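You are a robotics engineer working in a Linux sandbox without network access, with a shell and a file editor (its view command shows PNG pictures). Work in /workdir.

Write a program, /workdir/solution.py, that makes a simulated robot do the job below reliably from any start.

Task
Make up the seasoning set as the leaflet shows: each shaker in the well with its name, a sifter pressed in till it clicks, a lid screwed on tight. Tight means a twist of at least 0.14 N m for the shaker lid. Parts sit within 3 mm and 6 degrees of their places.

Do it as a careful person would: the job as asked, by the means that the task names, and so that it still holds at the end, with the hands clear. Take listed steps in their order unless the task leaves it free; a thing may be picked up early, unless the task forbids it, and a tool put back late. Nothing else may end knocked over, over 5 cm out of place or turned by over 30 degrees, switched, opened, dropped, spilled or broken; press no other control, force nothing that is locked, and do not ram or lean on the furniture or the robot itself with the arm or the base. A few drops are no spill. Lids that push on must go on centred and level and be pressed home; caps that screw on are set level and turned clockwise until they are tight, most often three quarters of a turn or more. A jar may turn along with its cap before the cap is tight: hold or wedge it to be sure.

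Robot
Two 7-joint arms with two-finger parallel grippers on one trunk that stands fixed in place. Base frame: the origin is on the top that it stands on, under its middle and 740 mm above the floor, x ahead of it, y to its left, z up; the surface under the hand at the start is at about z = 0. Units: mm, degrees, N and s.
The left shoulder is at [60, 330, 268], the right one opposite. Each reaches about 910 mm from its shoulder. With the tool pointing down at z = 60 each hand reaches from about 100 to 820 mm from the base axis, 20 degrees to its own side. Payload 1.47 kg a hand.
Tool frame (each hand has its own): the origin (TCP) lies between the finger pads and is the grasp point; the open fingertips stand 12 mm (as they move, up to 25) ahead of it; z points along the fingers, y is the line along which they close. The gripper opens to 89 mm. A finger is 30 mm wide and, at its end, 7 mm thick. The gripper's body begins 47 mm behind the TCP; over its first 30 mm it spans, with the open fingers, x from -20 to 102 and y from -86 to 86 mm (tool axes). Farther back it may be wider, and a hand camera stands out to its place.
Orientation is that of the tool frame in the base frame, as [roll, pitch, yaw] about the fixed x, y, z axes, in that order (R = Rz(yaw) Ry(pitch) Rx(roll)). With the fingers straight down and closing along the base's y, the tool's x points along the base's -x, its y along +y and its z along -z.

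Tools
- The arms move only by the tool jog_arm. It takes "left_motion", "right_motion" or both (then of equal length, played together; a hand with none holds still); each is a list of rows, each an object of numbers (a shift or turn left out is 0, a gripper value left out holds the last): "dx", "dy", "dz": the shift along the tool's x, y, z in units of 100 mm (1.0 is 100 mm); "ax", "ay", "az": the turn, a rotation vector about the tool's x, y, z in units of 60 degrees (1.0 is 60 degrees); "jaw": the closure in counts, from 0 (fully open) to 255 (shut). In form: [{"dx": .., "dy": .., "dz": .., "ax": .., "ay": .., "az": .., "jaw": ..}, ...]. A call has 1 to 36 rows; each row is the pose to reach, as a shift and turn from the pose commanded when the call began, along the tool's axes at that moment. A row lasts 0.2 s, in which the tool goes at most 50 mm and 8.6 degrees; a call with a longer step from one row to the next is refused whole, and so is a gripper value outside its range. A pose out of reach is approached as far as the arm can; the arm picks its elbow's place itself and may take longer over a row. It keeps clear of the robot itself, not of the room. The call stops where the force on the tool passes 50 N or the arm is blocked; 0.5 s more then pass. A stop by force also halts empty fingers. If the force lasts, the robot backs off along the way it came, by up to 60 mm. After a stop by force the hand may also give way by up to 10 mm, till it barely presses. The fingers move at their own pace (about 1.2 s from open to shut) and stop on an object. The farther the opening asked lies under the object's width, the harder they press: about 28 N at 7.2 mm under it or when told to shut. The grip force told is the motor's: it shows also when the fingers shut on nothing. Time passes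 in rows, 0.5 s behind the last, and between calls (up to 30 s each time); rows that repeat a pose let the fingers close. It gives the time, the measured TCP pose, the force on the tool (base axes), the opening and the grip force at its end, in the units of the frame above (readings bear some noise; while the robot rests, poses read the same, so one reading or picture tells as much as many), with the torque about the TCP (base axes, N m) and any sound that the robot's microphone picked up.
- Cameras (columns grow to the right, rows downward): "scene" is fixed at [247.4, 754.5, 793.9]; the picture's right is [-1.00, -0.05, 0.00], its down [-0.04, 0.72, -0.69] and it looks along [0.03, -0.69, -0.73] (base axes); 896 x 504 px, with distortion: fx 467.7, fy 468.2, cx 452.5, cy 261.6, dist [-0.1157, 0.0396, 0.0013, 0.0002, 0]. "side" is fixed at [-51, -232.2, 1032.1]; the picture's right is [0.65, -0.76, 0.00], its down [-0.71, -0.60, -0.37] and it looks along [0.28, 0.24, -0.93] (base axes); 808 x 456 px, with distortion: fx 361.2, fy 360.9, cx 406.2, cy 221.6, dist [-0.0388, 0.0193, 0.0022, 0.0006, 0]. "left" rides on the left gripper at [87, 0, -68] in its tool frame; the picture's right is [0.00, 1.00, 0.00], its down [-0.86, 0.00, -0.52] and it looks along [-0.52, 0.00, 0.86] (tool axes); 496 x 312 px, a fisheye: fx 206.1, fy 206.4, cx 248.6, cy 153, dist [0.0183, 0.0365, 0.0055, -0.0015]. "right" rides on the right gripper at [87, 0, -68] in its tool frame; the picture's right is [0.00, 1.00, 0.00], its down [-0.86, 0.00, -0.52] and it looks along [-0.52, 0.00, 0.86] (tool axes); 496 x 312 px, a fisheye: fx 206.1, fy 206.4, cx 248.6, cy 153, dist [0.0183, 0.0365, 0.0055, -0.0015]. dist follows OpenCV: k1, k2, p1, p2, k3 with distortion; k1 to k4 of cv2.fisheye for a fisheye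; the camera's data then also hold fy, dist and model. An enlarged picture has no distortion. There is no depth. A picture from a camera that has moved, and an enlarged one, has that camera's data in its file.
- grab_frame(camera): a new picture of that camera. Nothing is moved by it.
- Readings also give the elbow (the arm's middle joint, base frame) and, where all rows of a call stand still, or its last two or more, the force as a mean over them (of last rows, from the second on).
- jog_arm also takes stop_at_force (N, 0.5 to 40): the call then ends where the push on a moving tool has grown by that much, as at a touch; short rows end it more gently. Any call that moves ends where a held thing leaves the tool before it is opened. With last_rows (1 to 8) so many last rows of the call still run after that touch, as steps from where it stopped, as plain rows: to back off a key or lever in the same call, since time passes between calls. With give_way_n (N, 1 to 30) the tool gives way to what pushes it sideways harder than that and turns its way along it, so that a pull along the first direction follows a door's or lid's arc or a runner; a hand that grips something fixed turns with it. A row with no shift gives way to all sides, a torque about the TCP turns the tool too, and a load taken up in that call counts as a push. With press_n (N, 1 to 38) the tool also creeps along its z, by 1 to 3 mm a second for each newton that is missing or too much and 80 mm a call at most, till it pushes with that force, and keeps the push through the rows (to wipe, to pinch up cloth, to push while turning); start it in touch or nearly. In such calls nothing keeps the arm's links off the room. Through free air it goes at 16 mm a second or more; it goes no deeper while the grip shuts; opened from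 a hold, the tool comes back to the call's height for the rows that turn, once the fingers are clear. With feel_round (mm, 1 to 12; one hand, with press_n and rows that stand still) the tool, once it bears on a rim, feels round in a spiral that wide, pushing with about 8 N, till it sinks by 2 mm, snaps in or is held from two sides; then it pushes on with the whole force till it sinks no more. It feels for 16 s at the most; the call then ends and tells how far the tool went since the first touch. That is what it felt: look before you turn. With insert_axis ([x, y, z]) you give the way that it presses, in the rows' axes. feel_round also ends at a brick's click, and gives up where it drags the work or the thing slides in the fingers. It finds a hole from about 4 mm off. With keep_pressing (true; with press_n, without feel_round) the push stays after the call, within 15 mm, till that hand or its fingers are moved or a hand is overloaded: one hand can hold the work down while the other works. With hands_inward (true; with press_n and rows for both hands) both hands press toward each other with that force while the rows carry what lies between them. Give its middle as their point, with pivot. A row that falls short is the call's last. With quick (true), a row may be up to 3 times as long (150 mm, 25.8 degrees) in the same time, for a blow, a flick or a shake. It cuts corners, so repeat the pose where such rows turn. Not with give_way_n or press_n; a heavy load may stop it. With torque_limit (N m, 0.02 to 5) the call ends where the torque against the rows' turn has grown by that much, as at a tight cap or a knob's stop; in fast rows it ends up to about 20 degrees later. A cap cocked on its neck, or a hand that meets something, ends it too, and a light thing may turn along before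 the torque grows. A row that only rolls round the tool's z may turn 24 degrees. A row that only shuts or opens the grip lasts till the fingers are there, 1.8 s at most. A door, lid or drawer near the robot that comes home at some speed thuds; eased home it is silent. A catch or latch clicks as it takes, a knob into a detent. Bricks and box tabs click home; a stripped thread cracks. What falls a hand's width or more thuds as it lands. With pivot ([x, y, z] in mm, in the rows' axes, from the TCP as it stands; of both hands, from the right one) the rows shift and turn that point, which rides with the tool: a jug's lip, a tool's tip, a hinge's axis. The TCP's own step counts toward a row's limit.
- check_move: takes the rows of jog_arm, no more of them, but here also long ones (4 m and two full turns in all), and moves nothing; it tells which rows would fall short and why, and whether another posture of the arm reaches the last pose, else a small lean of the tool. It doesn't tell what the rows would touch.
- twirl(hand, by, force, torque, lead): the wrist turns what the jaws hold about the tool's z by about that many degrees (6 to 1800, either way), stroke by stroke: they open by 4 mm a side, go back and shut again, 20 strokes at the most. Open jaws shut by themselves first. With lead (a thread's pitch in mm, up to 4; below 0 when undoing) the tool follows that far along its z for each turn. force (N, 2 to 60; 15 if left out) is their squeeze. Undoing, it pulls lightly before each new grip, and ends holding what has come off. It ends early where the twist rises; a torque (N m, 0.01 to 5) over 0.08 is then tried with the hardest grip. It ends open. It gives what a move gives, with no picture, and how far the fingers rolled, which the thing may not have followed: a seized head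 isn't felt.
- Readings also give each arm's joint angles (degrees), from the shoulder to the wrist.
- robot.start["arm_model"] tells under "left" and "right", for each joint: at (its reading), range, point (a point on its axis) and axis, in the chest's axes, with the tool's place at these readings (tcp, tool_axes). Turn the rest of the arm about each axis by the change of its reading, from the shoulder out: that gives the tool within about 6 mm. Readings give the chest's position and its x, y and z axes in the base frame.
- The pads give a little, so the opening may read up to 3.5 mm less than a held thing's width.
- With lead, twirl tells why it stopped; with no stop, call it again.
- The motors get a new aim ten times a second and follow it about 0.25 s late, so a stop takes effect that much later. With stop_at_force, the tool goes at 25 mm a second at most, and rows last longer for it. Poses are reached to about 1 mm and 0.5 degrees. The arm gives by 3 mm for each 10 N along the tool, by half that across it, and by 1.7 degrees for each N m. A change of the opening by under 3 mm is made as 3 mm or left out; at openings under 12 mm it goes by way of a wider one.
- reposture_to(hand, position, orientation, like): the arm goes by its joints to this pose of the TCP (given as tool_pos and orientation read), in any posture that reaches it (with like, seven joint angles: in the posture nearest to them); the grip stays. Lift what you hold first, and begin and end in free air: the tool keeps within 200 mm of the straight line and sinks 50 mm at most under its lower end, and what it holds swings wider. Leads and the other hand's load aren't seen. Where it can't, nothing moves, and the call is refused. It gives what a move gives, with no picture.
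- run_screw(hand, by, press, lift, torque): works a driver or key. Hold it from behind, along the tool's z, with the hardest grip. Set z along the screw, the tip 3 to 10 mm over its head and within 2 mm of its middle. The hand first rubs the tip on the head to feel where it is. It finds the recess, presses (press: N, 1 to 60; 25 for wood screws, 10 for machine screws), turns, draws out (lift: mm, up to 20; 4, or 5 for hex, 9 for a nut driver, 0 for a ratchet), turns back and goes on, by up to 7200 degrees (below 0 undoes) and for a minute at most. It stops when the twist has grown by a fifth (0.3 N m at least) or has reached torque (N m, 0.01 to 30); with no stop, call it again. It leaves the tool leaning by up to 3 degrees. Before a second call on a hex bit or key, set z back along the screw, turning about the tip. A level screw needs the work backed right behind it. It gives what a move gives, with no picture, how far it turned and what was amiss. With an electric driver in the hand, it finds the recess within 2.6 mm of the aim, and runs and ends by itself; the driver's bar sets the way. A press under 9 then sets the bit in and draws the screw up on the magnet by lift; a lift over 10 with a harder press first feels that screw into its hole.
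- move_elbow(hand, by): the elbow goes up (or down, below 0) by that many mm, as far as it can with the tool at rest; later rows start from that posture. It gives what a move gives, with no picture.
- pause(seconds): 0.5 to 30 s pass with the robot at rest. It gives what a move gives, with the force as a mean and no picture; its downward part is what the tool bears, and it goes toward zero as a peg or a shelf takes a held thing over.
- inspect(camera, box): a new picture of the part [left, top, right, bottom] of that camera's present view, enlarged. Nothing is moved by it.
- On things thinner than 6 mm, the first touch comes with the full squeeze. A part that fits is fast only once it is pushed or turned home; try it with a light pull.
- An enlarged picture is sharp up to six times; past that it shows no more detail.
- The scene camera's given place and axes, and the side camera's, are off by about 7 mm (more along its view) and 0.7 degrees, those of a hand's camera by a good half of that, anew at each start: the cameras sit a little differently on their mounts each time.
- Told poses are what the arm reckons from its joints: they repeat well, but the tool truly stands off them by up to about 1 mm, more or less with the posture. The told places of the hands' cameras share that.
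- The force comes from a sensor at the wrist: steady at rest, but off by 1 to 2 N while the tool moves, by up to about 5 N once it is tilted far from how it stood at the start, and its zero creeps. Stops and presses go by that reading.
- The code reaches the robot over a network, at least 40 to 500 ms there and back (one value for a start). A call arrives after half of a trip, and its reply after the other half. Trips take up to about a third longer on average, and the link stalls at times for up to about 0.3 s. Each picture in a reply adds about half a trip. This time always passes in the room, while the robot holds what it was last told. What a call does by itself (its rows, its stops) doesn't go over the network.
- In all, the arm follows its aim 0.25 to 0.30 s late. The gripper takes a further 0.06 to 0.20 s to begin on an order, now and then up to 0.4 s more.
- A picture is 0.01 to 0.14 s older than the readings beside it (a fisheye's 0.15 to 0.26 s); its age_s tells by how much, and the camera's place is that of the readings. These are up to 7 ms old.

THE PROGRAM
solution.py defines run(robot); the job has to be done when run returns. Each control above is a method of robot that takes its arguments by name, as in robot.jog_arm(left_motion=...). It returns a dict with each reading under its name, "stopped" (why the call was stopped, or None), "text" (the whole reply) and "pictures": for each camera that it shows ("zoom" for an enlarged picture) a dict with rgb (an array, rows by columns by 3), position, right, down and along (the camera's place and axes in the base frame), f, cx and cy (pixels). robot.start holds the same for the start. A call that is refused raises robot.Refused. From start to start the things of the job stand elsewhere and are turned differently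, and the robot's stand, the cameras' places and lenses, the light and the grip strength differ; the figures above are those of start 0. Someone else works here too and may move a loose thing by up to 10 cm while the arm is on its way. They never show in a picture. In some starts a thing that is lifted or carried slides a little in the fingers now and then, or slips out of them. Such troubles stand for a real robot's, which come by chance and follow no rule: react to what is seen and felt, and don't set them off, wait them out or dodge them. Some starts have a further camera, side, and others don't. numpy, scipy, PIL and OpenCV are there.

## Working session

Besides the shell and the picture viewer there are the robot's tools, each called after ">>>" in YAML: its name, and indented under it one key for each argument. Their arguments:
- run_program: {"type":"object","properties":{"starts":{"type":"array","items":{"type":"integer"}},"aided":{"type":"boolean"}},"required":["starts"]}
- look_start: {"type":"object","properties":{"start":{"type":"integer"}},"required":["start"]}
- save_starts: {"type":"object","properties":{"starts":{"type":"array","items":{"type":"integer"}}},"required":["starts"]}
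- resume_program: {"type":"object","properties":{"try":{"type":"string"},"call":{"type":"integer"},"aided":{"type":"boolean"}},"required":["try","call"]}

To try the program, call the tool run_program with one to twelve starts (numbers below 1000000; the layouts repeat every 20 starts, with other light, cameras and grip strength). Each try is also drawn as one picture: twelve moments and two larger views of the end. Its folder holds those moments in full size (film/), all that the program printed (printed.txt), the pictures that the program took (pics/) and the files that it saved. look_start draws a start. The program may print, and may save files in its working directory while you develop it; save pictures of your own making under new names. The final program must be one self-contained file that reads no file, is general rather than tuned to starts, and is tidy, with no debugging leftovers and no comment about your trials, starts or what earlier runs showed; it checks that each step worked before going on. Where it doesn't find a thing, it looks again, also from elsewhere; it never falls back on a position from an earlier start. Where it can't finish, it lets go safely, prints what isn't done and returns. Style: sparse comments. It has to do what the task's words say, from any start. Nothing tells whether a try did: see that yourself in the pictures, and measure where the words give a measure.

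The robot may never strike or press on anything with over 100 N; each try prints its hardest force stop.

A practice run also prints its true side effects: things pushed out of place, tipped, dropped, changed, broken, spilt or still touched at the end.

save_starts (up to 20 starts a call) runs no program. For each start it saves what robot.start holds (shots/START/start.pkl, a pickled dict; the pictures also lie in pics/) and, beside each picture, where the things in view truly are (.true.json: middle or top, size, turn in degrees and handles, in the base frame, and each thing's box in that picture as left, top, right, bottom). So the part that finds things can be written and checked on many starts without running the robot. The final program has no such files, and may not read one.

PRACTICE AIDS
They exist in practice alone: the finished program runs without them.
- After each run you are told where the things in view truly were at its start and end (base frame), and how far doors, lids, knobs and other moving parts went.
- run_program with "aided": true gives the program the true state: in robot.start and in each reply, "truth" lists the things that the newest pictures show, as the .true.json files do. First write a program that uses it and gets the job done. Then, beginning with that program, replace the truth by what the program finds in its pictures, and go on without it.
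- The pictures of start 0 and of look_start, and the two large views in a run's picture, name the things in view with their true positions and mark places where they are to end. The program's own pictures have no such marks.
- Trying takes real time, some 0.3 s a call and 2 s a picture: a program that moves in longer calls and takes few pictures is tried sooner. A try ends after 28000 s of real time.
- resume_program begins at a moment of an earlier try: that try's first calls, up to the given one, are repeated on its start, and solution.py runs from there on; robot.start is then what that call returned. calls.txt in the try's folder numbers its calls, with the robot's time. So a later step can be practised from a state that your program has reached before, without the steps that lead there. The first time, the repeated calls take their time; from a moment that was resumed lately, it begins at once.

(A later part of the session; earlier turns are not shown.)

```bash
cd /workdir/dev; cat p6_job.py
```

```text
# ---------------------------------------------------------------- the job

KINDS = ('shaker', 'sifter', 'lid')
SEAT = {'shaker': NECK_TOP - 36, 'sifter': SIFTER_TOP - 5.5, 'lid': LID_TOP - 10}  # heights of the middle, when home
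ENTRY = {'shaker': 20.0, 'sifter': 7.0, 'lid': 16.0}  # how far over its seat a part first meets what takes it
PROUD = {'shaker': 3.5, 'sifter': 4.0, 'lid': 10.0}  # how far over its seat it may stand when it is let go
REST = {'left': ((330, 560, 300), 30), 'right': ((440, -300, 300), 20)}

# The survey: the camera's place and heading, with the hand high over everything.
STATIONS = {'left': ((300, -30, -90), (460, 130, 0), (300, 230, -90), (460, 430, 0), (300, 620, 90)),
            'right': ((300, -380, -90), (480, -200, 0), (280, 50, 90))}
HALVES = ((90, 0, 270, 200), (226, 0, 406, 200))
SURVEY_HEIGHT = 295.0
AREAS = {'shaker': ((90, 110), (540, 680)), 'cap': ((0, -440), (520, 170))}


def toward(wanted, latitude=8):
    return lambda heading: abs(wrap(heading - wanted)) / latitude


class Job:
    def __init__(self, robot):
        readings = dict(robot.start)
        self.left, self.right = self.arms = [Arm(robot, side, readings) for side in ('left', 'right')]
        self.fixtures = [post(0, 0, 56, 0, 110), post(0, 0, 30, 110, 1000), Thing('wall', (300, -590, 500), size=(2000, 200, 1000))]
        self.fixtures += [post(*arm.chain.shoulder[:2], 66, 0, 340) for arm in self.arms]
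        self.unseen = [Thing('unseen', (650, 150, 135), size=(560, 1400, 270)), Thing('unseen', (300, 150, 50), size=(700, 1400, 100))]
        self.block, self.boards, self.wells = None, [], {}
        self.loose, self.lost = [], None
        self.stacks = {spice: [] for spice in SPICES}
        self.unsecured = None
        self.active = self.left
        self.failures = []  # the tool's poses for grasps that came to nothing
        self.setbacks = 0

    # ---- what is where

    def other(self, arm):
        return self.left if arm is self.right else self.right

    def seat(self, spice, kind):
        return Thing(kind, self.block.place([WELL_X[self.wells[spice]], WELL_Y, SEAT[kind] - self.block.half[2]]), self.block.R)

    def placed(self):
        return [self.seat(spice, kind) for spice, stack in self.stacks.items() for kind in stack]

    def obstacles(self, arm, but=None):
        other = self.other(arm)
        things = self.fixtures + self.unseen + self.loose
        things += [post(*other.chain.shoulder[:2], 122, 190, 340), post(*REST[other.side][0][:2], 110, 270, 700)]
        things += [] if self.block is None else [self.block, *self.placed()]
        return [t for t in things if t is not but]

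    def note(self, things):
        """Takes things into the list of loose ones, unless something is known to be in their place."""
        for thing in things:
            if all(t.distance(thing.p) > (8 if t in self.loose else 0) for t in self.obstacles(self.left)):
                self.loose.append(thing)

    def waiting(self, kind):
        """The spices that are ready for a part of this kind."""
        return [spice for spice, stack in self.stacks.items() if len(stack) == KINDS.index(kind)]

    # ---- moving and looking

    def park(self, arm):
        place, heading = REST[arm.side]
        if np.linalg.norm(arm.p - place) > 10:
            arm.travel(place, facing(heading), self.obstacles(arm) + self.boards + [TABLE])

    def go(self, arm, p, R, onward=()):
        self.park(self.other(arm))
        self.active = arm
        arm.travel(p, R, self.obstacles(arm) + self.boards + [TABLE], onward)

    def first_reached(self, options, reach):
        """Goes to the first of some options that the arm gets to; neighbours are alike, so ever more are left out."""
        reason = 'there is no pose for it'
        for k, (_, option) in zip(range(56), options):
            try:
                if k in (0, 1, 2, 3, 5, 8, 13, 21, 34, 55):
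                    reach(*option)
                    return option
            except Slipped:
                raise
            except Trouble as trouble:
                reason = trouble
        raise Trouble(reason)

    def look(self, arm, target, distance, margin, wish):
        options = viewpoints(arm, target, distance, self.obstacles(arm, target) + [TABLE], wish)
        self.first_reached(options, lambda p, R: self.go(arm, p, R))
        return arm.picture(target.outline(margin))

    def look_round(self, arm, target, distance, margin):
        """Two pictures of a thing from different sides; after a setback they are taken from new ones."""
        outward = bearing(target.p - arm.chain.shoulder) + (-45, 45, 0, -90, 90)[self.setbacks % 5]
        first = self.look(arm, target, distance, margin, toward(outward, 20))
        before = heading_and_lean(arm.R)[0]
        return [first, self.look(arm, target, distance, margin, lambda h: abs(abs(wrap(h - before)) - 90) / 8)]

    def sweep(self, arm):
        views, shift = [], yawed(137 * self.setbacks)[:, 0] * 30 * bool(self.setbacks)
        for x, y, heading in STATIONS[arm.side]:
            R = facing(heading)
            try:
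                self.go(arm, at_height((x, y, 0) + shift - R @ CAMERA_AT, SURVEY_HEIGHT), R)
                views += [arm.zoom(box) for box in HALVES]
            except Trouble as trouble:
                print('left out a viewpoint:', trouble)
        return views

    def study_block(self, arm):
        """Learns how the hand's camera sits, from pictures of the block."""
        views = [self.look(arm, self.block, 345, 16, toward(heading))
                 for heading in ((90, 0, -90) if arm is self.left else (0, 90, 150))]
        heading = -110 if arm is self.left else 110
        for x in (-85, 85):
            end = Thing('end', self.block.place([x, 0, 15]), self.block.R, (130, 100, 2))
            views.append(self.look(arm, end, 235, 16, toward(heading)))
            heading = heading_and_lean(arm.R)[0]
        self.block = calibrate(arm, views, self.block)
        if self.block.match < 0.5:
            raise Trouble('the block is not seen clearly')
        return views

    def survey(self):
        left = self.sweep(self.left)
        self.block = find_large('block', left, (130, -50), (450, 320))
        leaflet = find_large('leaflet', left, (380, -100), (720, 420))
        if self.block is None or self.block.match < 0.1:
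            raise Trouble('the block is not found')
        self.wells = read_wells(self.block, self.study_block(self.left))
        leaflet = fit(search(leaflet, left, (6, 6, 0, 0, 0, 2), (8, 6, 4, 3)), left, (6, 6, 0, 0, 0, 3), (4, 3))
        right = self.sweep(self.right)
        self.study_block(self.right)
        if leaflet.match > 0.2:
            behind = yawed(leaflet.yaw)
            self.unseen = [leaflet, Thing('wall', leaflet.p + behind @ (0, 200, 0), behind, (2000, 200, 2000))]
        boards = [find_large('shaker board', left, (130, 230), (470, 620)), find_large('lid board', right, (130, -370), (470, 0))]
        self.boards = [board for board in boards if board is not None and board.match > 0.2]
        self.note(self.detect('shaker', left, AREAS['shaker'], 10)[:4])
        self.note(self.detect('cap', right, AREAS['cap'], 14)[:10])

    def detect(self, kind, views, area, count):
        places = grid(*area, 8 if kind == 'shaker' else 6)
        fixed = [t for t in self.fixtures + [self.block]]
        places = places[np.min([t.distance(np.c_[places, np.full(len(places), 10)]) for t in fixed], 0) > 8]
        return (find_shakers if kind == 'shaker' else find_caps)(views, places, count)

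    def nearest_arm(self, point):
        return min(self.arms, key=lambda arm: abs(np.linalg.norm((point - arm.chain.shoulder)[:2]) - 430))

    def seek(self, kind, around):
        """Looks for a part round the place where it was lost, or else everywhere."""
        if around is not None:
            area = Thing('area', at_height(around, 20), size=(230, 230, 2))
            views = self.look_round(self.nearest_arm(area.p), area, 330, 20)
            self.note(self.detect(kind, views, (area.p[:2] - 130, area.p[:2] + 130), 8))
        else:
            views = self.sweep(self.left) + self.sweep(self.right)
            self.note(self.detect(kind, views, (AREAS['cap'][0], AREAS['shaker'][1]), 16))

    def examine(self, arm, part):
        """Finds a part's pose exactly, and reads a shaker's name."""
        views = self.look_round(arm, part, 215, 20)
        self.loose.remove(part)
        found = self.detect(part.kind, views, (part.p[:2] - 16, part.p[:2] + 16), 3 if part.kind == 'shaker' else 1)
        found = [fit(t, views, (2, 2, 2, 4, 4, 4), blockers=self.loose + self.placed()) for t in found[:1]]
        if not found or found[0].match < 0.4:
            self.lost = part.p
            self.failures.append((part.p, np.eye(3)))
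            raise Trouble(f'the {part.name} is not where it was seen')
        thing = found[0]
        if thing.tilt < (7 if thing.kind == 'lid' else 4):
            thing.R = yawed(thing.yaw)
            thing.p[2] = min((0, BOARD_TOP), key=lambda z: abs(thing.p[2] - thing.half[2] - z)) + thing.half[2]
            thing = fit(thing, views, (2, 2, 0.3, 0, 0, 2), (1.5, 1))
        self.loose = [t for t in self.loose if t.distance(thing.p) > 0] + [thing]
        if thing.kind != part.kind:
            raise Trouble(f'what seemed a {part.kind} is a {thing.kind}')
        if thing.kind == 'shaker':
            likeness = read_label(thing, views)
            thing.name = SPICES[likeness.argmax()]
            if np.ptp(np.sort(likeness)[-2:]) < 0.15 or self.stacks[thing.name]:
                thing.name = thing.kind
                self.failures.append((part.p, np.eye(3)))
                raise Trouble('a shaker\'s label is not readable')
        return thing

    # ---- taking and putting down

    def destination(self, thing):
        return thing.name if thing.name in SPICES else self.waiting(thing.kind)[0]

    def grasps(self, thing):
        def dislike(arm, p, R):
            return 1.5 * (arm is not self.active) + sum(
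                (4 + 8 * (np.linalg.norm(rotvec(R.T @ tried)) < 25)) * (np.linalg.norm(p - place) < 30) for place, tried in self.failures)

        well = at_height(self.seat(self.destination(thing), thing.kind).p, 100)
        return grasps(thing, {arm: self.obstacles(arm, thing) for arm in self.arms}, self.boards + [TABLE], well, dislike)

    def fetch(self, kind):
        """Takes the part of this kind that is easiest to get at."""
        def reach(arm, load, opening):
            p, R = holding(part, load)
            self.go(arm, p - APPROACH * R[:, 2], R, [(p, R)])
            arm.grip(opening)

        plans = [(*next(self.grasps(part), (999, None)), part) for part in self.loose if part.kind == kind]
        _, plan, part = min(plans, key=lambda item: item[0])
        part = self.examine(plan.arm if plan else self.nearest_arm(part.p), part)
        arm, load, _ = self.first_reached(self.grasps(part), reach)
        self.loose.remove(part)
        self.lost = part.p
        view = arm.picture(part.outline(10))
        seen = search(part, [view], (1.5, 1.5, 0, 0, 0, 0), (3, 2, 1.5), count=100)
        seen = fit(seen, [view], (2, 2, 0.3, 0, 0, 0), (1.5, 1), self.loose)
        if seen.match < 0.3:
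            self.failures.append(holding(part, load))
            raise Trouble(f'the {part.name} has been moved')
        self.take(arm, seen, load)
        self.lost, arm.faults = None, 0 if slant(load.R) < 1 else 9
        arm.glide(arm.p + LIFT * UP)

    def take(self, arm, part, load):
        p, R = holding(part, load)
        back = p - APPROACH * R[:, 2]
        touched = arm.feel(p - 6 * R[:, 2], 6, 5) or arm.settle(p - 5 * R[:, 2], R, 0.8) or arm.feel(p, 4)
        if np.linalg.norm(arm.p - p) < 4.5:
            if touched:
                arm.glide(arm.p - 2.5 * R[:, 2])
            opening = arm.width
            arm.grip(0)
            if -4 < arm.width - 2 * part.half[1] < 2.5:
                arm.load = part.moved((part.p - arm.p) @ arm.R * (1, 0, 1), load.R)
                return
            arm.grip(opening)
        self.failures.append((p, R))
        arm.glide(back)
        raise Trouble(f'the fingers did not get round the {part.name}')

    def put_down(self, arm):
        """Sets the held part on a free place, from where it can be taken in a better way."""
        def promising(thing):
            cost = next(self.grasps(thing), (np.inf,))[0]
            return cost < (REGRASP if thing.tilt < 1 else SECOND_REGRASP)

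        def reach(thing):
            p, R = holding(thing, arm.load)
            self.go(arm, p + LIFT * UP, R, [(p, R), (p - APPROACH * R[:, 2], R)])

        places = resting_places(arm, self.boards, self.obstacles(arm))
        thing, = self.first_reached((option for option in places if promising(*option[1])), reach)
        p, R = holding(thing, arm.load)
        if not arm.feel(p + 8 * UP, 4, 5):
            arm.feel(p - 12 * UP, 2.5, 1.5)
        thing.p[:2] = arm.held.p[:2]
        arm.release()
        self.loose.append(thing)
        arm.glide(arm.p - APPROACH * R[:, 2])

    # ---- fitting the parts

    def gauge_load(self, arm):
        """Sees how the held part sits in the fingers."""
        held = see_held(arm.held, arm.picture(arm.held.outline(8)), arm.R)
        if held.match > 0.4:
            arm.load = held.moved((held.p - arm.p) @ arm.R, arm.R.T @ held.R)
        if held.match < 0.4 or slant(arm.load.R) > (12 if held.kind == 'shaker' else 7):
            arm.faults = 9
            raise Trouble(f'the {held.name} does not sit well in the fingers')

    def gauge_seat(self, arm, spice, kind):
        """Sees where a part has to go."""
        seat = self.seat(spice, kind)
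        if kind == 'shaker':
            view = arm.picture(seat.place(lattice((-100, -62, -16), (100, 38, -16), 50)))
            seen = search(self.block, [view], (2, 2, 0, 0, 0, 1), (5, 4, 3, 2), count=100)
            seen = fit(seen, [view], (3, 3, 1.5, 0.3, 0.3, 2), (2, 1.2, 0.8), [arm.held] + self.placed())
            seat = Thing(kind, seen.place([WELL_X[self.wells[spice]], WELL_Y, 15]) + UP * (SEAT[kind] - 30), yawed(seen.yaw))
        else:
            mark = Thing('neck', at_height(seat.p, NECK_TOP)) if kind == 'sifter' else self.seat(spice, 'sifter')
            seen = see_level(mark, arm.picture(mark.outline(12)), 8)
            seat.p += seen.p - mark.p
        if seen.match < 0.4:
            self.find_block(arm)
            raise Trouble(f'the place for the {spice} {kind} was not where it had been')
        seat.p[2] = SEAT[kind]
        if kind == 'shaker':
            self.block = self.block.moved(at_height(seen.p, self.block.p[2]), yawed(seen.yaw))
        return seat

    def find_block(self, arm):
        area = Thing('area', self.block.p + 90 * UP, self.block.R, (400, 250, 2))
        views = self.look_round(arm, area, 330, 0)
        block = find_large('block', views, self.block.p[:2] - 120, self.block.p[:2] + 120)
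        if block is not None and block.match > 0.3:
            self.block = block

    def insert(self, arm):
        """Lowers the held part into its well, or into or over its shaker's neck, and lets go of it."""
        kind, spice = arm.load.kind, self.destination(arm.load)
        seat, obstacles = self.seat(spice, kind), self.obstacles(arm)

        def poses(turn):
            p, R = holding(seat.moved(seat.p, yawed(turn) @ seat.R), arm.load)
            return [(p + (ENTRY[kind] + 25) * UP - 50 * R[:, 0], R), (p + (ENTRY[kind] + 8) * UP, R), (p + 6 * UP, R)]

        def more(turn):
            (beside, R), _, (home, _) = run = poses(turn)
            cost = max(arm.chain.strain(*pose) for pose in run) + 6 * abs(R[:, 0] @ seat.R[:, 0]) ** 2
            cost += squeeze(gap(arm.shape() @ R.T + beside, obstacles), CLEARANCE, 22)
            cost += squeeze(gap(HAND_BODY @ R.T + home, obstacles), 8, 25)
            if kind == 'lid' and cost < np.inf:
                cost += max(arm.chain.roll(arm.chain.easiest(home, R)) - 40, 0) / 4
            return cost

        def reach(turn):
            beside, *onward = poses(turn)
            self.go(arm, *beside, onward)

        arm.faults += 1
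        self.first_reached(cheapest([(0, (turn,)) for turn in range(0, 360, 15 if kind in ROUND else 90)], more), reach)
        self.gauge_load(arm)
        seat, held = self.gauge_seat(arm, spice, kind), arm.held
        level = rv(-lean_of(held.R[:, 2])) @ held.R
        seat.R = level if kind in ROUND else yawed(held.yaw + wrap(seat.yaw - held.yaw, 90))
        p, R = holding(seat, arm.load)
        p += 1.2 * yawed(137 * self.setbacks)[:, 0] * (arm.faults > 2)
        entry = p + ENTRY[kind] * UP
        arm.glide(entry + 9 * UP, R)
        arm.feel(entry + 3 * UP, 4)
        arm.settle(entry + 3 * UP, R)
        arm.heard = ''
        arm.feel(p - 3 * UP, 3.5, 1.5)
        if arm.p[2] - p[2] > (2.5 if kind == 'sifter' else PROUD[kind]):
            arm.jog([{}] * 6, press_n=6)
            if kind == 'shaker' and PROUD[kind] < arm.p[2] - p[2] < ENTRY[kind] - 5:
                arm.feel(at_height(arm.p, p[2] - 3), 3.5, 1.5)
        if arm.p[2] - p[2] > PROUD[kind]:
            arm.glide(entry + 20 * UP)
            raise Trouble(f'the {held.name} did not go in')
        arm.release()
        self.stacks[spice].append(kind)
        if kind == 'shaker':
            arm.glide(arm.p + APPROACH * UP)
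        else:
            self.unsecured = (arm, spice, seat)

    def press_sifter(self, arm, spice, seat):
        top = seat.p + UP * (seat.half[2] + tip_reach(0))
        R = facing(heading_and_lean(arm.R)[0])
        arm.glide(top + 14 * UP, R)
        arm.grip(0)
        arm.settle(top + 8 * UP, R)
        arm.feel(top - 2 * UP, 4, 1.5)
        for force in (18, 26, 34):
            if not re.search('snap|click', arm.heard):
                arm.jog([{}] * 5, press_n=force)
        clicked = re.search('snap|click', arm.heard)
        arm.glide(top + 30 * UP, R)
        arm.grip(54)
        if not clicked:
            raise Trouble(f'the {spice} sifter did not click')

    def screw_lid(self, arm, spice, seat):
        rolled = 0.0
        for _ in range(2):
            text = arm.call('twirl', hand=arm.side, by=720, force=20, torque=LID_TORQUE, lead=THREAD_PITCH)['text']
            rolled += sum(map(float, re.findall(r'fingers rolled: (-?[\d.]+)', text)))
            tight = 'rose to the torque' in text
            if tight:
                break
        arm.glide(arm.p + 45 * UP)
        if not tight or rolled < 270:
            raise Trouble(f'the {spice} lid did not come tight')

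    # ---- the whole

    def advance(self, kind):
        """Does the next piece of work on the parts of one kind."""
        arm = next((arm for arm in self.arms if arm.load is not None), None)
        if self.unsecured:
            work, self.unsecured = self.unsecured, None
            (self.press_sifter if kind == 'sifter' else self.screw_lid)(*work)
        elif arm:
            (self.insert if arm.faults < 4 else self.put_down)(arm)
        elif self.lost is not None or not any(part.kind == kind for part in self.loose):
            around, self.lost = self.lost, None
            self.seek(kind, around)
        else:
            self.fetch(kind)

    def make_up(self):
        self.survey()
        for kind in KINDS:
            for _ in range(45):
                if not self.waiting(kind) and not self.unsecured:
                    break
                try:
                    self.advance(kind)
                except Trouble as trouble:
                    print(trouble.args[0])
                    self.setbacks += 1
                    if isinstance(trouble, Slipped):
                        self.lost = trouble.args[1].p

    def finish(self):
        for arm in self.arms:
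            try:
                if arm.load is not None:
                    self.put_down(arm)
                self.park(arm)
            except Trouble as trouble:
                print(trouble.args[0])
        for spice, stack in self.stacks.items():
            for kind in KINDS[len(stack):]:
                print(f'not done: the {spice} {kind}')


def run(robot):
    job = Job(robot)
    try:
        job.make_up()
    except Trouble as trouble:
        print(trouble.args[0])
    job.finish()
```

```bash
cd /workdir/dev; cat stray.py drops.py x_drop.py dbg.py lg.py offjob.py lib.py calls.py ed.py
```

```text
from drops import *
import lib
def under(b):
    b=b.copy(); b['face']*=(1,1,-1); return b
def hoop(z,radius,end,room,count):
    b=circle(0,0,z,radius,ANY,room,count); b['face']=b['out']; b['out']=end*UP; return b
LOW=turned(SIFTER_HOLES,FLIP)
TUMBLED={'lid':np.concatenate([circle(0,0,10,19.65,ANY,4,36),hoop(9.6,20.2,1,4,36),hoop(-10,20.7,-1,4,36),under(circle(0,0,-10,20.7,ANY,3,36)),under(circle(0,0,-10,18.3,ANY,2,36))]),
 'sifter':np.concatenate([circle(0,0,5.5,16.4,ANY,4,36),hoop(1.5,16.87,-1,2,24),under(circle(0,0,1.5,16.8,ANY,3,36)),under(circle(0,0,-5.5,12.6,ANY,2,24)),SIFTER_HOLES,LOW])}
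def agreement(borders, views, p, R, blur):
    blur = min(blur, borders['room'].max())
    step = borders['out'] * np.minimum(blur, borders['room'])[:, None]
    sides = np.concatenate([borders['at'] - step, borders['at'] + step]).astype(np.float32)
    sides = np.c_[sides, np.ones(len(sides), np.float32)]
    total = np.zeros(len(p))
    for view in views:
        near = view.inside(view.project(p), -np.linalg.norm(step + borders['at'], axis=1).max() * view.scale(p.mean(0)))
        if not near.any():
            continue
        away = p[near] - view.position
        poses = (view.matrix @ np.concatenate([R[near], away[..., None]], 2)).astype(np.float32)
        u, v, depth = (poses[:, k] @ sides.T for k in range(3))
        depth = np.maximum(depth, 1)
        tints = sample(view.tinted, np.stack([u / depth, v / depth], -1), 0.45 * blur * view.scale(p[near].mean(0)))
        fall = tints[:, :len(borders)] - tints[:, len(borders):]
        if SMOOTH: fall = cv2.blur(fall, (SMOOTH, 1))
        clear = clearness(fall*GAIN, borders['key'])
        eye = -np.einsum('nij,ni->nj', R[near], away).astype(np.float32)
        shown = (eye @ borders['face'].T - (borders['at'] * borders['face']).sum(1)) / np.linalg.norm(eye, axis=1)[:, None]
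        total[near] += np.nansum(np.clip(3 * shown - 0.3, 0, 1) * (clear / (1 + np.abs(clear)) - 0.15), 1)
    return total / len(borders)
SMOOTH=0; GAIN=np.ones(3,np.float32)
lib.agreement=agreement
def normals(runs=('017_start0','017_start3','017_start14','018_start2','018_start8','018_start9','018_start16')):
    out=[]
    for run in runs:
        L=getlog(run); P=[e for e in L if e['picture'] is not None and 'examine' in e['where']]; n=0
        for a,b in zip(P[::2],P[1::2]):
            v=b['view'](); c=v.position+np.linalg.solve(v.matrix,[*(v.size/2),1])*1; d=unit(c-v.position); c=v.position+d*(v.position[2]-15)/-d[2]
            t=min(b['truth'],key=lambda t:np.linalg.norm(t['centre']-c))
            if t['name'] in('sifter','shaker lid') and np.linalg.norm(t['centre']-c)<25 and not any(o['run']==run and np.linalg.norm(np.subtract(o['t']['centre'],t['centre']))<20 for o in out):
                out.append(dict(run=run,t=t,near=[a['view'](),v],k=b['k']))
    return out
def rest_height(kind,R):
    h=np.array(SIZE[kind])/2; return h[2]*np.abs(R[...,2,2])+h[0]*np.hypot(R[...,0,2],R[...,1,2])
def find_strays(kind,views,places,floors,count,turns,blur=2.5):
    B=TUMBLED[kind]; broad=B[B['room']>=2]
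    turns=np.concatenate([turns]*len(floors)); heights=rest_height(kind,turns)+np.repeat(floors,len(turns)//len(floors))
    out=[]
    for p,R in [s for half in (turns[:,2,2]>0.05,np.abs(turns[:,2,2])<=0.05,turns[:,2,2]<-0.05) if half.any() for s in peaks(broad,views,places,turns[half],heights[half],blur,count,6)]:
        t=search(Thing(kind,p,R),views,(2,2,3,8,8,8),(3,2.5,2,1.5,1.2),broad,150)
        if kind=='sifter':
            Rs=t.R@rz(np.radians(np.arange(0,60,3.0))); t=t.moved(t.p,Rs[agreement(B,views,np.tile(t.p,(len(Rs),1)),Rs,1.8).argmax()])
        t=search(t,views,(1,1,1,3,3,3),(1.8,1.2,0.8),B,120)
        out.append(fit(t,views,(3,3,3,8,8,8),(1.5,1),borders=B))
    return sorted(out,key=lambda t:-t.match)
if __name__=='__main__':
    SMOOTH=int(sys.argv[1]); rng=np.random.default_rng(0); ims=[]
    for i,d in enumerate(drops()+(normals() if len(sys.argv)>2 else [])):
        kind=d['t']['name'].split()[-1]; c=np.array(d['t']['centre']); t0=time.time()
        o=c[:2]+rng.uniform(-6,6,2)
        turns=turns_of((0,90),(25,45),(50,30),(90,15),(130,30),(155,45),(180,360)) if kind=='lid' else turns_of((0,90),(25,45),(50,30),(130,30),(155,45),(180,360))
        F=find_strays(kind,d['near'],grid(o-15,o+15,3),(0,10,30) if c[2]>28 else (0,10),2,turns)
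        print(i,kind,d['t']['tilt'],' '.join('[%s e%.0f t%.0f s%.2f m%.2f]'%('OK' if np.linalg.norm(t.p-c)<4 and abs(t.tilt-d['t']['tilt'])<8 else '--',np.linalg.norm(t.p-c),t.tilt,t.score,t.match) for t in F[:5]),'%.1fs'%(time.time()-t0),flush=True)
        if i<13: ims+=[label(draw(v,F[:1],TUMBLED[kind]),str(i)) for v in d['near']]
    mont(ims,6,330)
from lg import *
def drops(runs=('018_start2','018_start8','018_start9','018_start16')):
    out=[]
    for run in runs:
        L=getlog(run); P=[e for e in L if e['picture'] is not None]
        for i,e in enumerate(P):
            if 'target' in e: out.append(dict(run=run,t=e['target'],far=[x['view']() for x in P[i-3:i-1]],near=[x['view']() for x in P[i-1:i+1]],k=e['k']))
    return out
if __name__=='__main__':
    D=drops(); ims=[]
    for d in D:
        print(d['run'],d['t'])
        ims+=[label(draw(v,[]),'%d t%d'%(len(ims)//2,d['t']['tilt'])) for v in d['near']]
    mont(ims,6,330)
_loads = loads
def _main(robot):
    global loads
    job = Job(robot); job.survey()
    for _ in range(20):
        if not job.waiting('shaker'): break
        try: job.advance('shaker')
        except Trouble as t:
            print(t.args[0]); job.setbacks += 1
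            if isinstance(t, Slipped): job.lost = t.args[1].p
    rng = np.random.default_rng(int(abs(job.block.p[0] * 100)))
    job.destination = lambda thing: 'basil'
    known = [t.p for t in job.loose]
    for n in range(8):
        kind = ('sifter', 'lid')[n % 2]
        try:
            want = (115, 115, 110, 90, 20, 25, 115, 110)[n]
            swing = min(50, want)
            if want < 30: swing = 0
            loads = lambda k: [(c, l) for c, l in _loads(k) if abs(slant(l.R) - swing) < 1 and (not swing or l.R[0, 2] * ry(np.radians(50))[0, 2] < 0)]
            before = list(job.loose)
            job.fetch(kind)
            arm = next(a for a in job.arms if a.load is not None)
            for _ in range(40):
                side = rng.choice([-30, -60, -90, 70]) if want > 30 else rng.choice([-30, -35, 30])
                p = at_height(job.block.place([rng.uniform(-190, 190), side, 0]), rng.uniform(105, 120))
                R = max((facing(h, s * min(want - swing, 65)) for s in (1, -1) for h in [rng.uniform(-180, 180)]), key=lambda R: -(R @ arm.load.R)[2, 2])
                tcp = p - R @ arm.load.p
                if gap(arm.shape() @ R.T + tcp, job.obstacles(arm) + [TABLE]) < 8 or arm.chain.strain(tcp, R) > 6: continue
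                try: job.go(arm, tcp, R); break
                except Slipped: raise
                except Trouble as t: print(t)
            at = arm.held; arm.release(); arm.rest(); arm.rest()
            print('DROP', kind, at.p, at.tilt)
            area = Thing('area', at_height(at.p, 20), size=(230, 230, 2))
            n0 = len(_LOG); job.look_round(job.nearest_arm(area.p), area, 330, 20)
            th = [t for e in _LOG[n0:] if e['picture'] is not None for t in e['truth'] if t['name'].endswith(kind)]
            th = [t for t in th if min(np.linalg.norm(t['centre'] - q) for q in known) > 12]
            if not th: print('NOT SEEN'); continue
            t = min(th, key=lambda t: np.linalg.norm(t['centre'] - at.p)); print('LANDED', t)
            known.append(np.array(t['centre']))
            thing = Thing('lid', t['centre'], size=(42, 42, 42))
            job.look_round(job.nearest_arm(thing.p), thing, 215, 14)
            _LOG[-1]['target'] = t
            job.fixtures.append(thing)
        except Trouble as t:
            print(t.args[0]); job.setbacks += 1
            for a in job.arms:
                if a.load is not None: a.release()


# ======== debugging (not part of the program)
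import pickle as _pickle, time as _time, traceback as _tb, sys as _sys
np.set_printoptions(precision=1, suppress=True, linewidth=200)
_LOG = []; _T0 = _time.time(); _J = []
_NAMES = {'lid': 'shaker lid'}
def _truth(job, thing):
    th = job.left.readings.get('truth') or []
    c = [t for t in th if t['name'].endswith(_NAMES.get(thing.kind, thing.kind))]
    if not c: return ''
    t = min(c, key=lambda t: np.linalg.norm(t['centre'] - thing.p))
    return ' | truth %s d=%s tilt %s yaw %s' % (t['name'], thing.p - t['centre'], t['tilt'], t['yaw'])
def _say(t): return '%s %s tilt %.1f yaw %.1f s%.2f m%.2f' % (t.name, t.p, t.tilt, t.yaw, t.score, t.match)
_call = Arm.call
def _logged(self, control, **a):
    where = [f.name for f in _tb.extract_stack()[:-1]]
    where = '/'.join(w for w in where[where.index('_main') + 2:] if w not in ('make_up', 'advance', 'first_reached', '<lambda>', 'reach', 'jog', 'line', 'wrapped', '_adv', '_fl', '_logged', '<listcomp>'))
    load = None if self.load is None else (self.load.kind, self.load.p.copy(), self.load.R.copy())
    try:
        r = _call(self, control, **a)
    except Trouble as e:
        print('   !!', where, control, str(e.args[0])[:300]); raise
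    finally:
        _LOG.append(dict(where=where, control=control, side=self.side, p=self.p, R=self.R, width=self.width, q=self.joints, load=load, mount=self.mount.copy(),
                         t=self.readings['time'], force=self.readings[self.side + '_wrist_force'], stopped=self.readings['stopped'], truth=self.readings.get('truth'), text=self.readings['text'],
                         args=a, picture=self.readings['pictures'].get('zoom') if control == 'inspect' else None))
    extra = [l for l in r['text'].split('\n') if re.match('heard|fingers rolled|strokes|.*leant|.*hardest', l) and 'so far' not in l]
    if (r['stopped'] and 'as much as was asked' not in r['stopped']) or extra: print('   #%d' % len(_LOG), where, control, self.p, 'w', self.width, (r['stopped'] or '')[:150], extra)
    return r
Arm.call = _logged
def _wrap(name, after):
    f = getattr(Job, name)
    def wrapped(self, *a, **k):
        t = _time.process_time(); r = f(self, *a, **k)
        print('#%d t%.0f cpu%.1f %s:' % (len(_LOG), self.left.readings['time'], _time.process_time() - t, name), after(self, r, *a)); return r
    setattr(Job, name, wrapped)
def _loadsay(arm): return 'load %s lean %s' % (arm.load.p, lean_of(FLIP @ arm.load.R[:, 2])[:2])
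_wrap('survey', lambda j, r: '%s %s %s\n  ' % (j.wells, j.left.mount, j.right.mount) + '\n  '.join(_say(t) for t in [j.block] + j.unseen[:1] + j.boards + j.loose))
_wrap('examine', lambda j, r, arm, part: arm.side + ' ' + _say(r) + _truth(j, r))
_wrap('take', lambda j, r, arm, part, load: '%s p %s head %.0f slant %.0f w %.1f %s' % (arm.side, arm.p, heading_and_lean(arm.R)[0], slant(arm.R), arm.width, _loadsay(arm)))
_wrap('put_down', lambda j, r, arm: _say(j.loose[-1]) + ' slant %.0f' % slant(arm.R))
_wrap('seek', lambda j, r, kind, around: '%s %s\n  ' % (kind, around) + '\n  '.join(_say(t) for t in j.loose[-2:]))
_wrap('gauge_load', lambda j, r, arm: _loadsay(arm) + _truth(j, arm.held))
_wrap('gauge_seat', lambda j, r, arm, spice, kind: '%s %s head %.0f' % (spice, r.p, heading_and_lean(arm.R)[0]))
_feel = Arm.feel
def _fl(self, p, force, step=2.0):
    r = _feel(self, p, force, step)
    if force == 3.5: print('   felt down to', self.held.p, 'short of goal', self.p - p, 'F', self.readings[self.side + '_wrist_force'], _truth(_J[0], self.held))
    return r
Arm.feel = _fl
_init = Job.__init__
def _ini(self, robot): _J.append(self); _init(self, robot)
Job.__init__ = _ini
_STATES = []
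def _plain(t): return None if t is None else (t.kind, t.p.copy(), t.R.copy(), 2 * t.half, t.name)
_advance = Job.advance
def _adv(self, kind):
    _STATES.append(dict(k=len(_LOG), kind=kind, block=_plain(self.block), wells=self.wells, stacks={s: list(v) for s, v in self.stacks.items()}, failures=list(self.failures),
                        setbacks=self.setbacks, **{n: [_plain(t) for t in getattr(self, n)] for n in ('loose', 'boards', 'unseen')},
                        readings={k: v for k, v in self.left.readings.items() if k.startswith(('left', 'right'))}, loads=[_plain(a.load) for a in self.arms], mounts=[a.mount.copy() for a in self.arms]))
    if _time.time() - _T0 > _LIMIT: raise SystemError('real time limit')
    return _advance(self, kind)
_LIMIT = 1500
Job.advance = _adv
_release = Arm.release
def _rel(self):
    print('   release at', self.held.p, 'F', self.readings[self.side + '_wrist_force']); _release(self)
_main = run
_main.__code__ = _main.__code__.replace(co_name='_main')
def run(robot):
    try: _main(robot)
    except Exception: _tb.print_exc(file=_sys.stdout)
    finally:
        _pickle.dump(dict(log=_LOG, states=_STATES, start=dict(robot.start)), open('log.pkl', 'wb'))
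        print('calls', len(_LOG), 'pictures', sum(e['picture'] is not None for e in _LOG), 'real', round(_time.time() - _T0), 'cpu', round(_time.process_time()))
from lib import *
def getlog(run):
    r=glob.glob('/workdir/runs/%s*'%run)[0]
    d=pickle.load(open(r+'/log.pkl','rb'))
    for k,e in enumerate(d['log']): e['k']=k+1
    final={s:[e['mount'] for e in d['log'] if e['side']==s][-1] for s in ('left','right')}
    for e in d['log']:
        if e['picture'] is not None:
            a=FakeArm(e['side']); a.mount=final[e['side']]; e['view']=lambda e=e,a=a: View(e['picture'],a,e['width'])
    return d['log']
def held_of(e):
    k,p,R=e['load']; return Thing(k,e['p']+e['R']@p,e['R']@R)
def true_near(e,kind,p):
    c=[t for t in (e['truth'] or []) if t['name'].endswith({'lid':'shaker lid'}.get(kind,kind))]
    return min(c,key=lambda t:np.linalg.norm(t['centre']-p)) if c else None
def label(img,s):
    cv2.putText(img,s,(5,22),0,0.7,(255,255,0),2); return img
from lg import *
exec(compile(open('/workdir/dev/p6_job.py').read(),'p6_job.py','exec'))
class FakeRobot:
    class Refused(Exception): pass
    def __init__(s,run): s.start=pickle.load(open(glob.glob('/workdir/runs/%s*'%run)[0]+'/log.pkl','rb'))['start']
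def job_of(run,block,leaflet,boards=(),shakers=4):
    j=Job(FakeRobot(run)); j.block=Thing('block',(*block[:2],15),yawed(block[2])); j.wells={s:k for k,s in enumerate(SPICES)}
    l=Thing('leaflet',(*leaflet[:2],132.3),yawed(leaflet[2])@rv([-27,0,0])); b=yawed(l.yaw)
    j.unseen=[l,Thing('wall', l.p + b @ (0, 200, 0), b, (2000, 200, 2000))]
    j.boards=[Thing(k,(x,y,5),yawed(a)) for k,x,y,a in boards]
    for s in SPICES[:shakers]: j.stacks[s]=['shaker']
    return j
import sys, glob, time; sys.path.insert(0,'/workdir/dev')
from show import *
for f in sorted(glob.glob('/workdir/dev/p[0-5]_*.py')): exec(compile(open(f).read(), f, 'exec'))
np.set_printoptions(precision=2, suppress=True, linewidth=170)
class FakeArm:
    def __init__(s, side): s.side=side; s.mount=np.zeros(6); s.wood=np.zeros(3)
def views_of(d):
    arms={s:FakeArm(s) for s in ('left','right')}
    out=[]
    for e in d['log']:
        v=View(e['picture'],arms[e['side']],e['width']); v.tag=e['tag']; v.side=e['side']; out.append(v)
    return arms,out
def truth_of(d,name): 
    seen=[t for t in d['truth'] if t['name']==name]
    if not seen:
        for e in d['log']:
            seen=[t for t in (e['truth'] or []) if t['name']==name]
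            if seen: break
    return seen
def rectify(view, thing, origin, u, v, ur, vr, res):
    U,V=np.meshgrid(np.arange(ur[0],ur[1],res)+res/2,np.arange(vr[0],vr[1],res)+res/2)
    P=thing.place(np.array(origin,float)+U[...,None]*np.array(u,float)+V[...,None]*np.array(v,float))
    return sample(view.colours,view.project(P),0.7)
CAL=pickle.load(open('/workdir/dev/cal.pkl','rb'))
def calibrated(i):
    d=load(i); arms,V=views_of(d)
    for s in arms: arms[s].mount=CAL[i,s][0].copy()
    return d,arms,V
def draw(view, things, borders=None, col=(0,255,255), img=None):
    img=(np.clip(view.picture['rgb']*(150/np.percentile(view.picture['rgb'],95)),0,255).astype(np.uint8) if img is None else img).copy()
    for t in things:
        b=BORDERS[t.kind] if borders is None else borders
        P=t.place(b['at']); ok=(unit(view.position-P)*(b['face']@t.R.T)).sum(1)>0.15
        for u,ex in zip(view.project(P[ok]),b['exact'][ok]):
            if np.abs(u).max()<2000: cv2.circle(img,tuple((u*16).round().astype(int).tolist()),28,col if ex else (255,0,255),-1,cv2.LINE_AA,4)
    return img
from lg import *
import sys
L=getlog(sys.argv[1]); a,b=int(sys.argv[2]),int(sys.argv[3]); kind=sys.argv[4] if len(sys.argv)>4 else None
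np.set_printoptions(precision=1)
for e in L[a-1:b]:
    t=true_near(e,kind,e['p']) if kind else None
    A=e['args']; m=A.get(e['side']+'_motion'); 
    d={k:v for k,v in A.items() if 'motion' not in k and k not in('hand','like','camera')}
    if m and 'jaw' in m[-1]: d['jaw']=round(m[-1]['jaw'])
    if 'position' in d: d={'to':np.round(d['position'])}
    h,l=heading_and_lean(e['R'])
    print(e['k'],'%.0f'%e['t'],e['side'][0],e['where'][-32:],e['p'],'h%.0f'%h,l[:2],'w',e['width'],'F',e['force'],d,(e['stopped'] or '')[:30],(t['centre'],t['tilt']) if t else '', re.findall('heard:.*',e['text']) or '')
def sub(f,a,b):
    s=open(f).read(); assert s.count(a)==1,(f,a,s.count(a)); open(f,'w').write(s.replace(a,b))
def redef(f,name,text,indent=''):
    """replace a def (up to the next def/class/comment block at the same or lower indent)"""
    import re
    L=open(f).read().split('\n')
    i=[k for k,l in enumerate(L) if l.startswith(indent+'def '+name+'(')]; assert len(i)==1,(name,i)
    i=i[0]; j=i+1
    while j<len(L) and (not L[j].strip() or L[j].startswith(indent+' ')): j+=1
    while not L[j-1].strip(): j-=1
    L[i:j]=text.strip('\n').split('\n') if text else []
    open(f,'w').write('\n'.join(L))
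```

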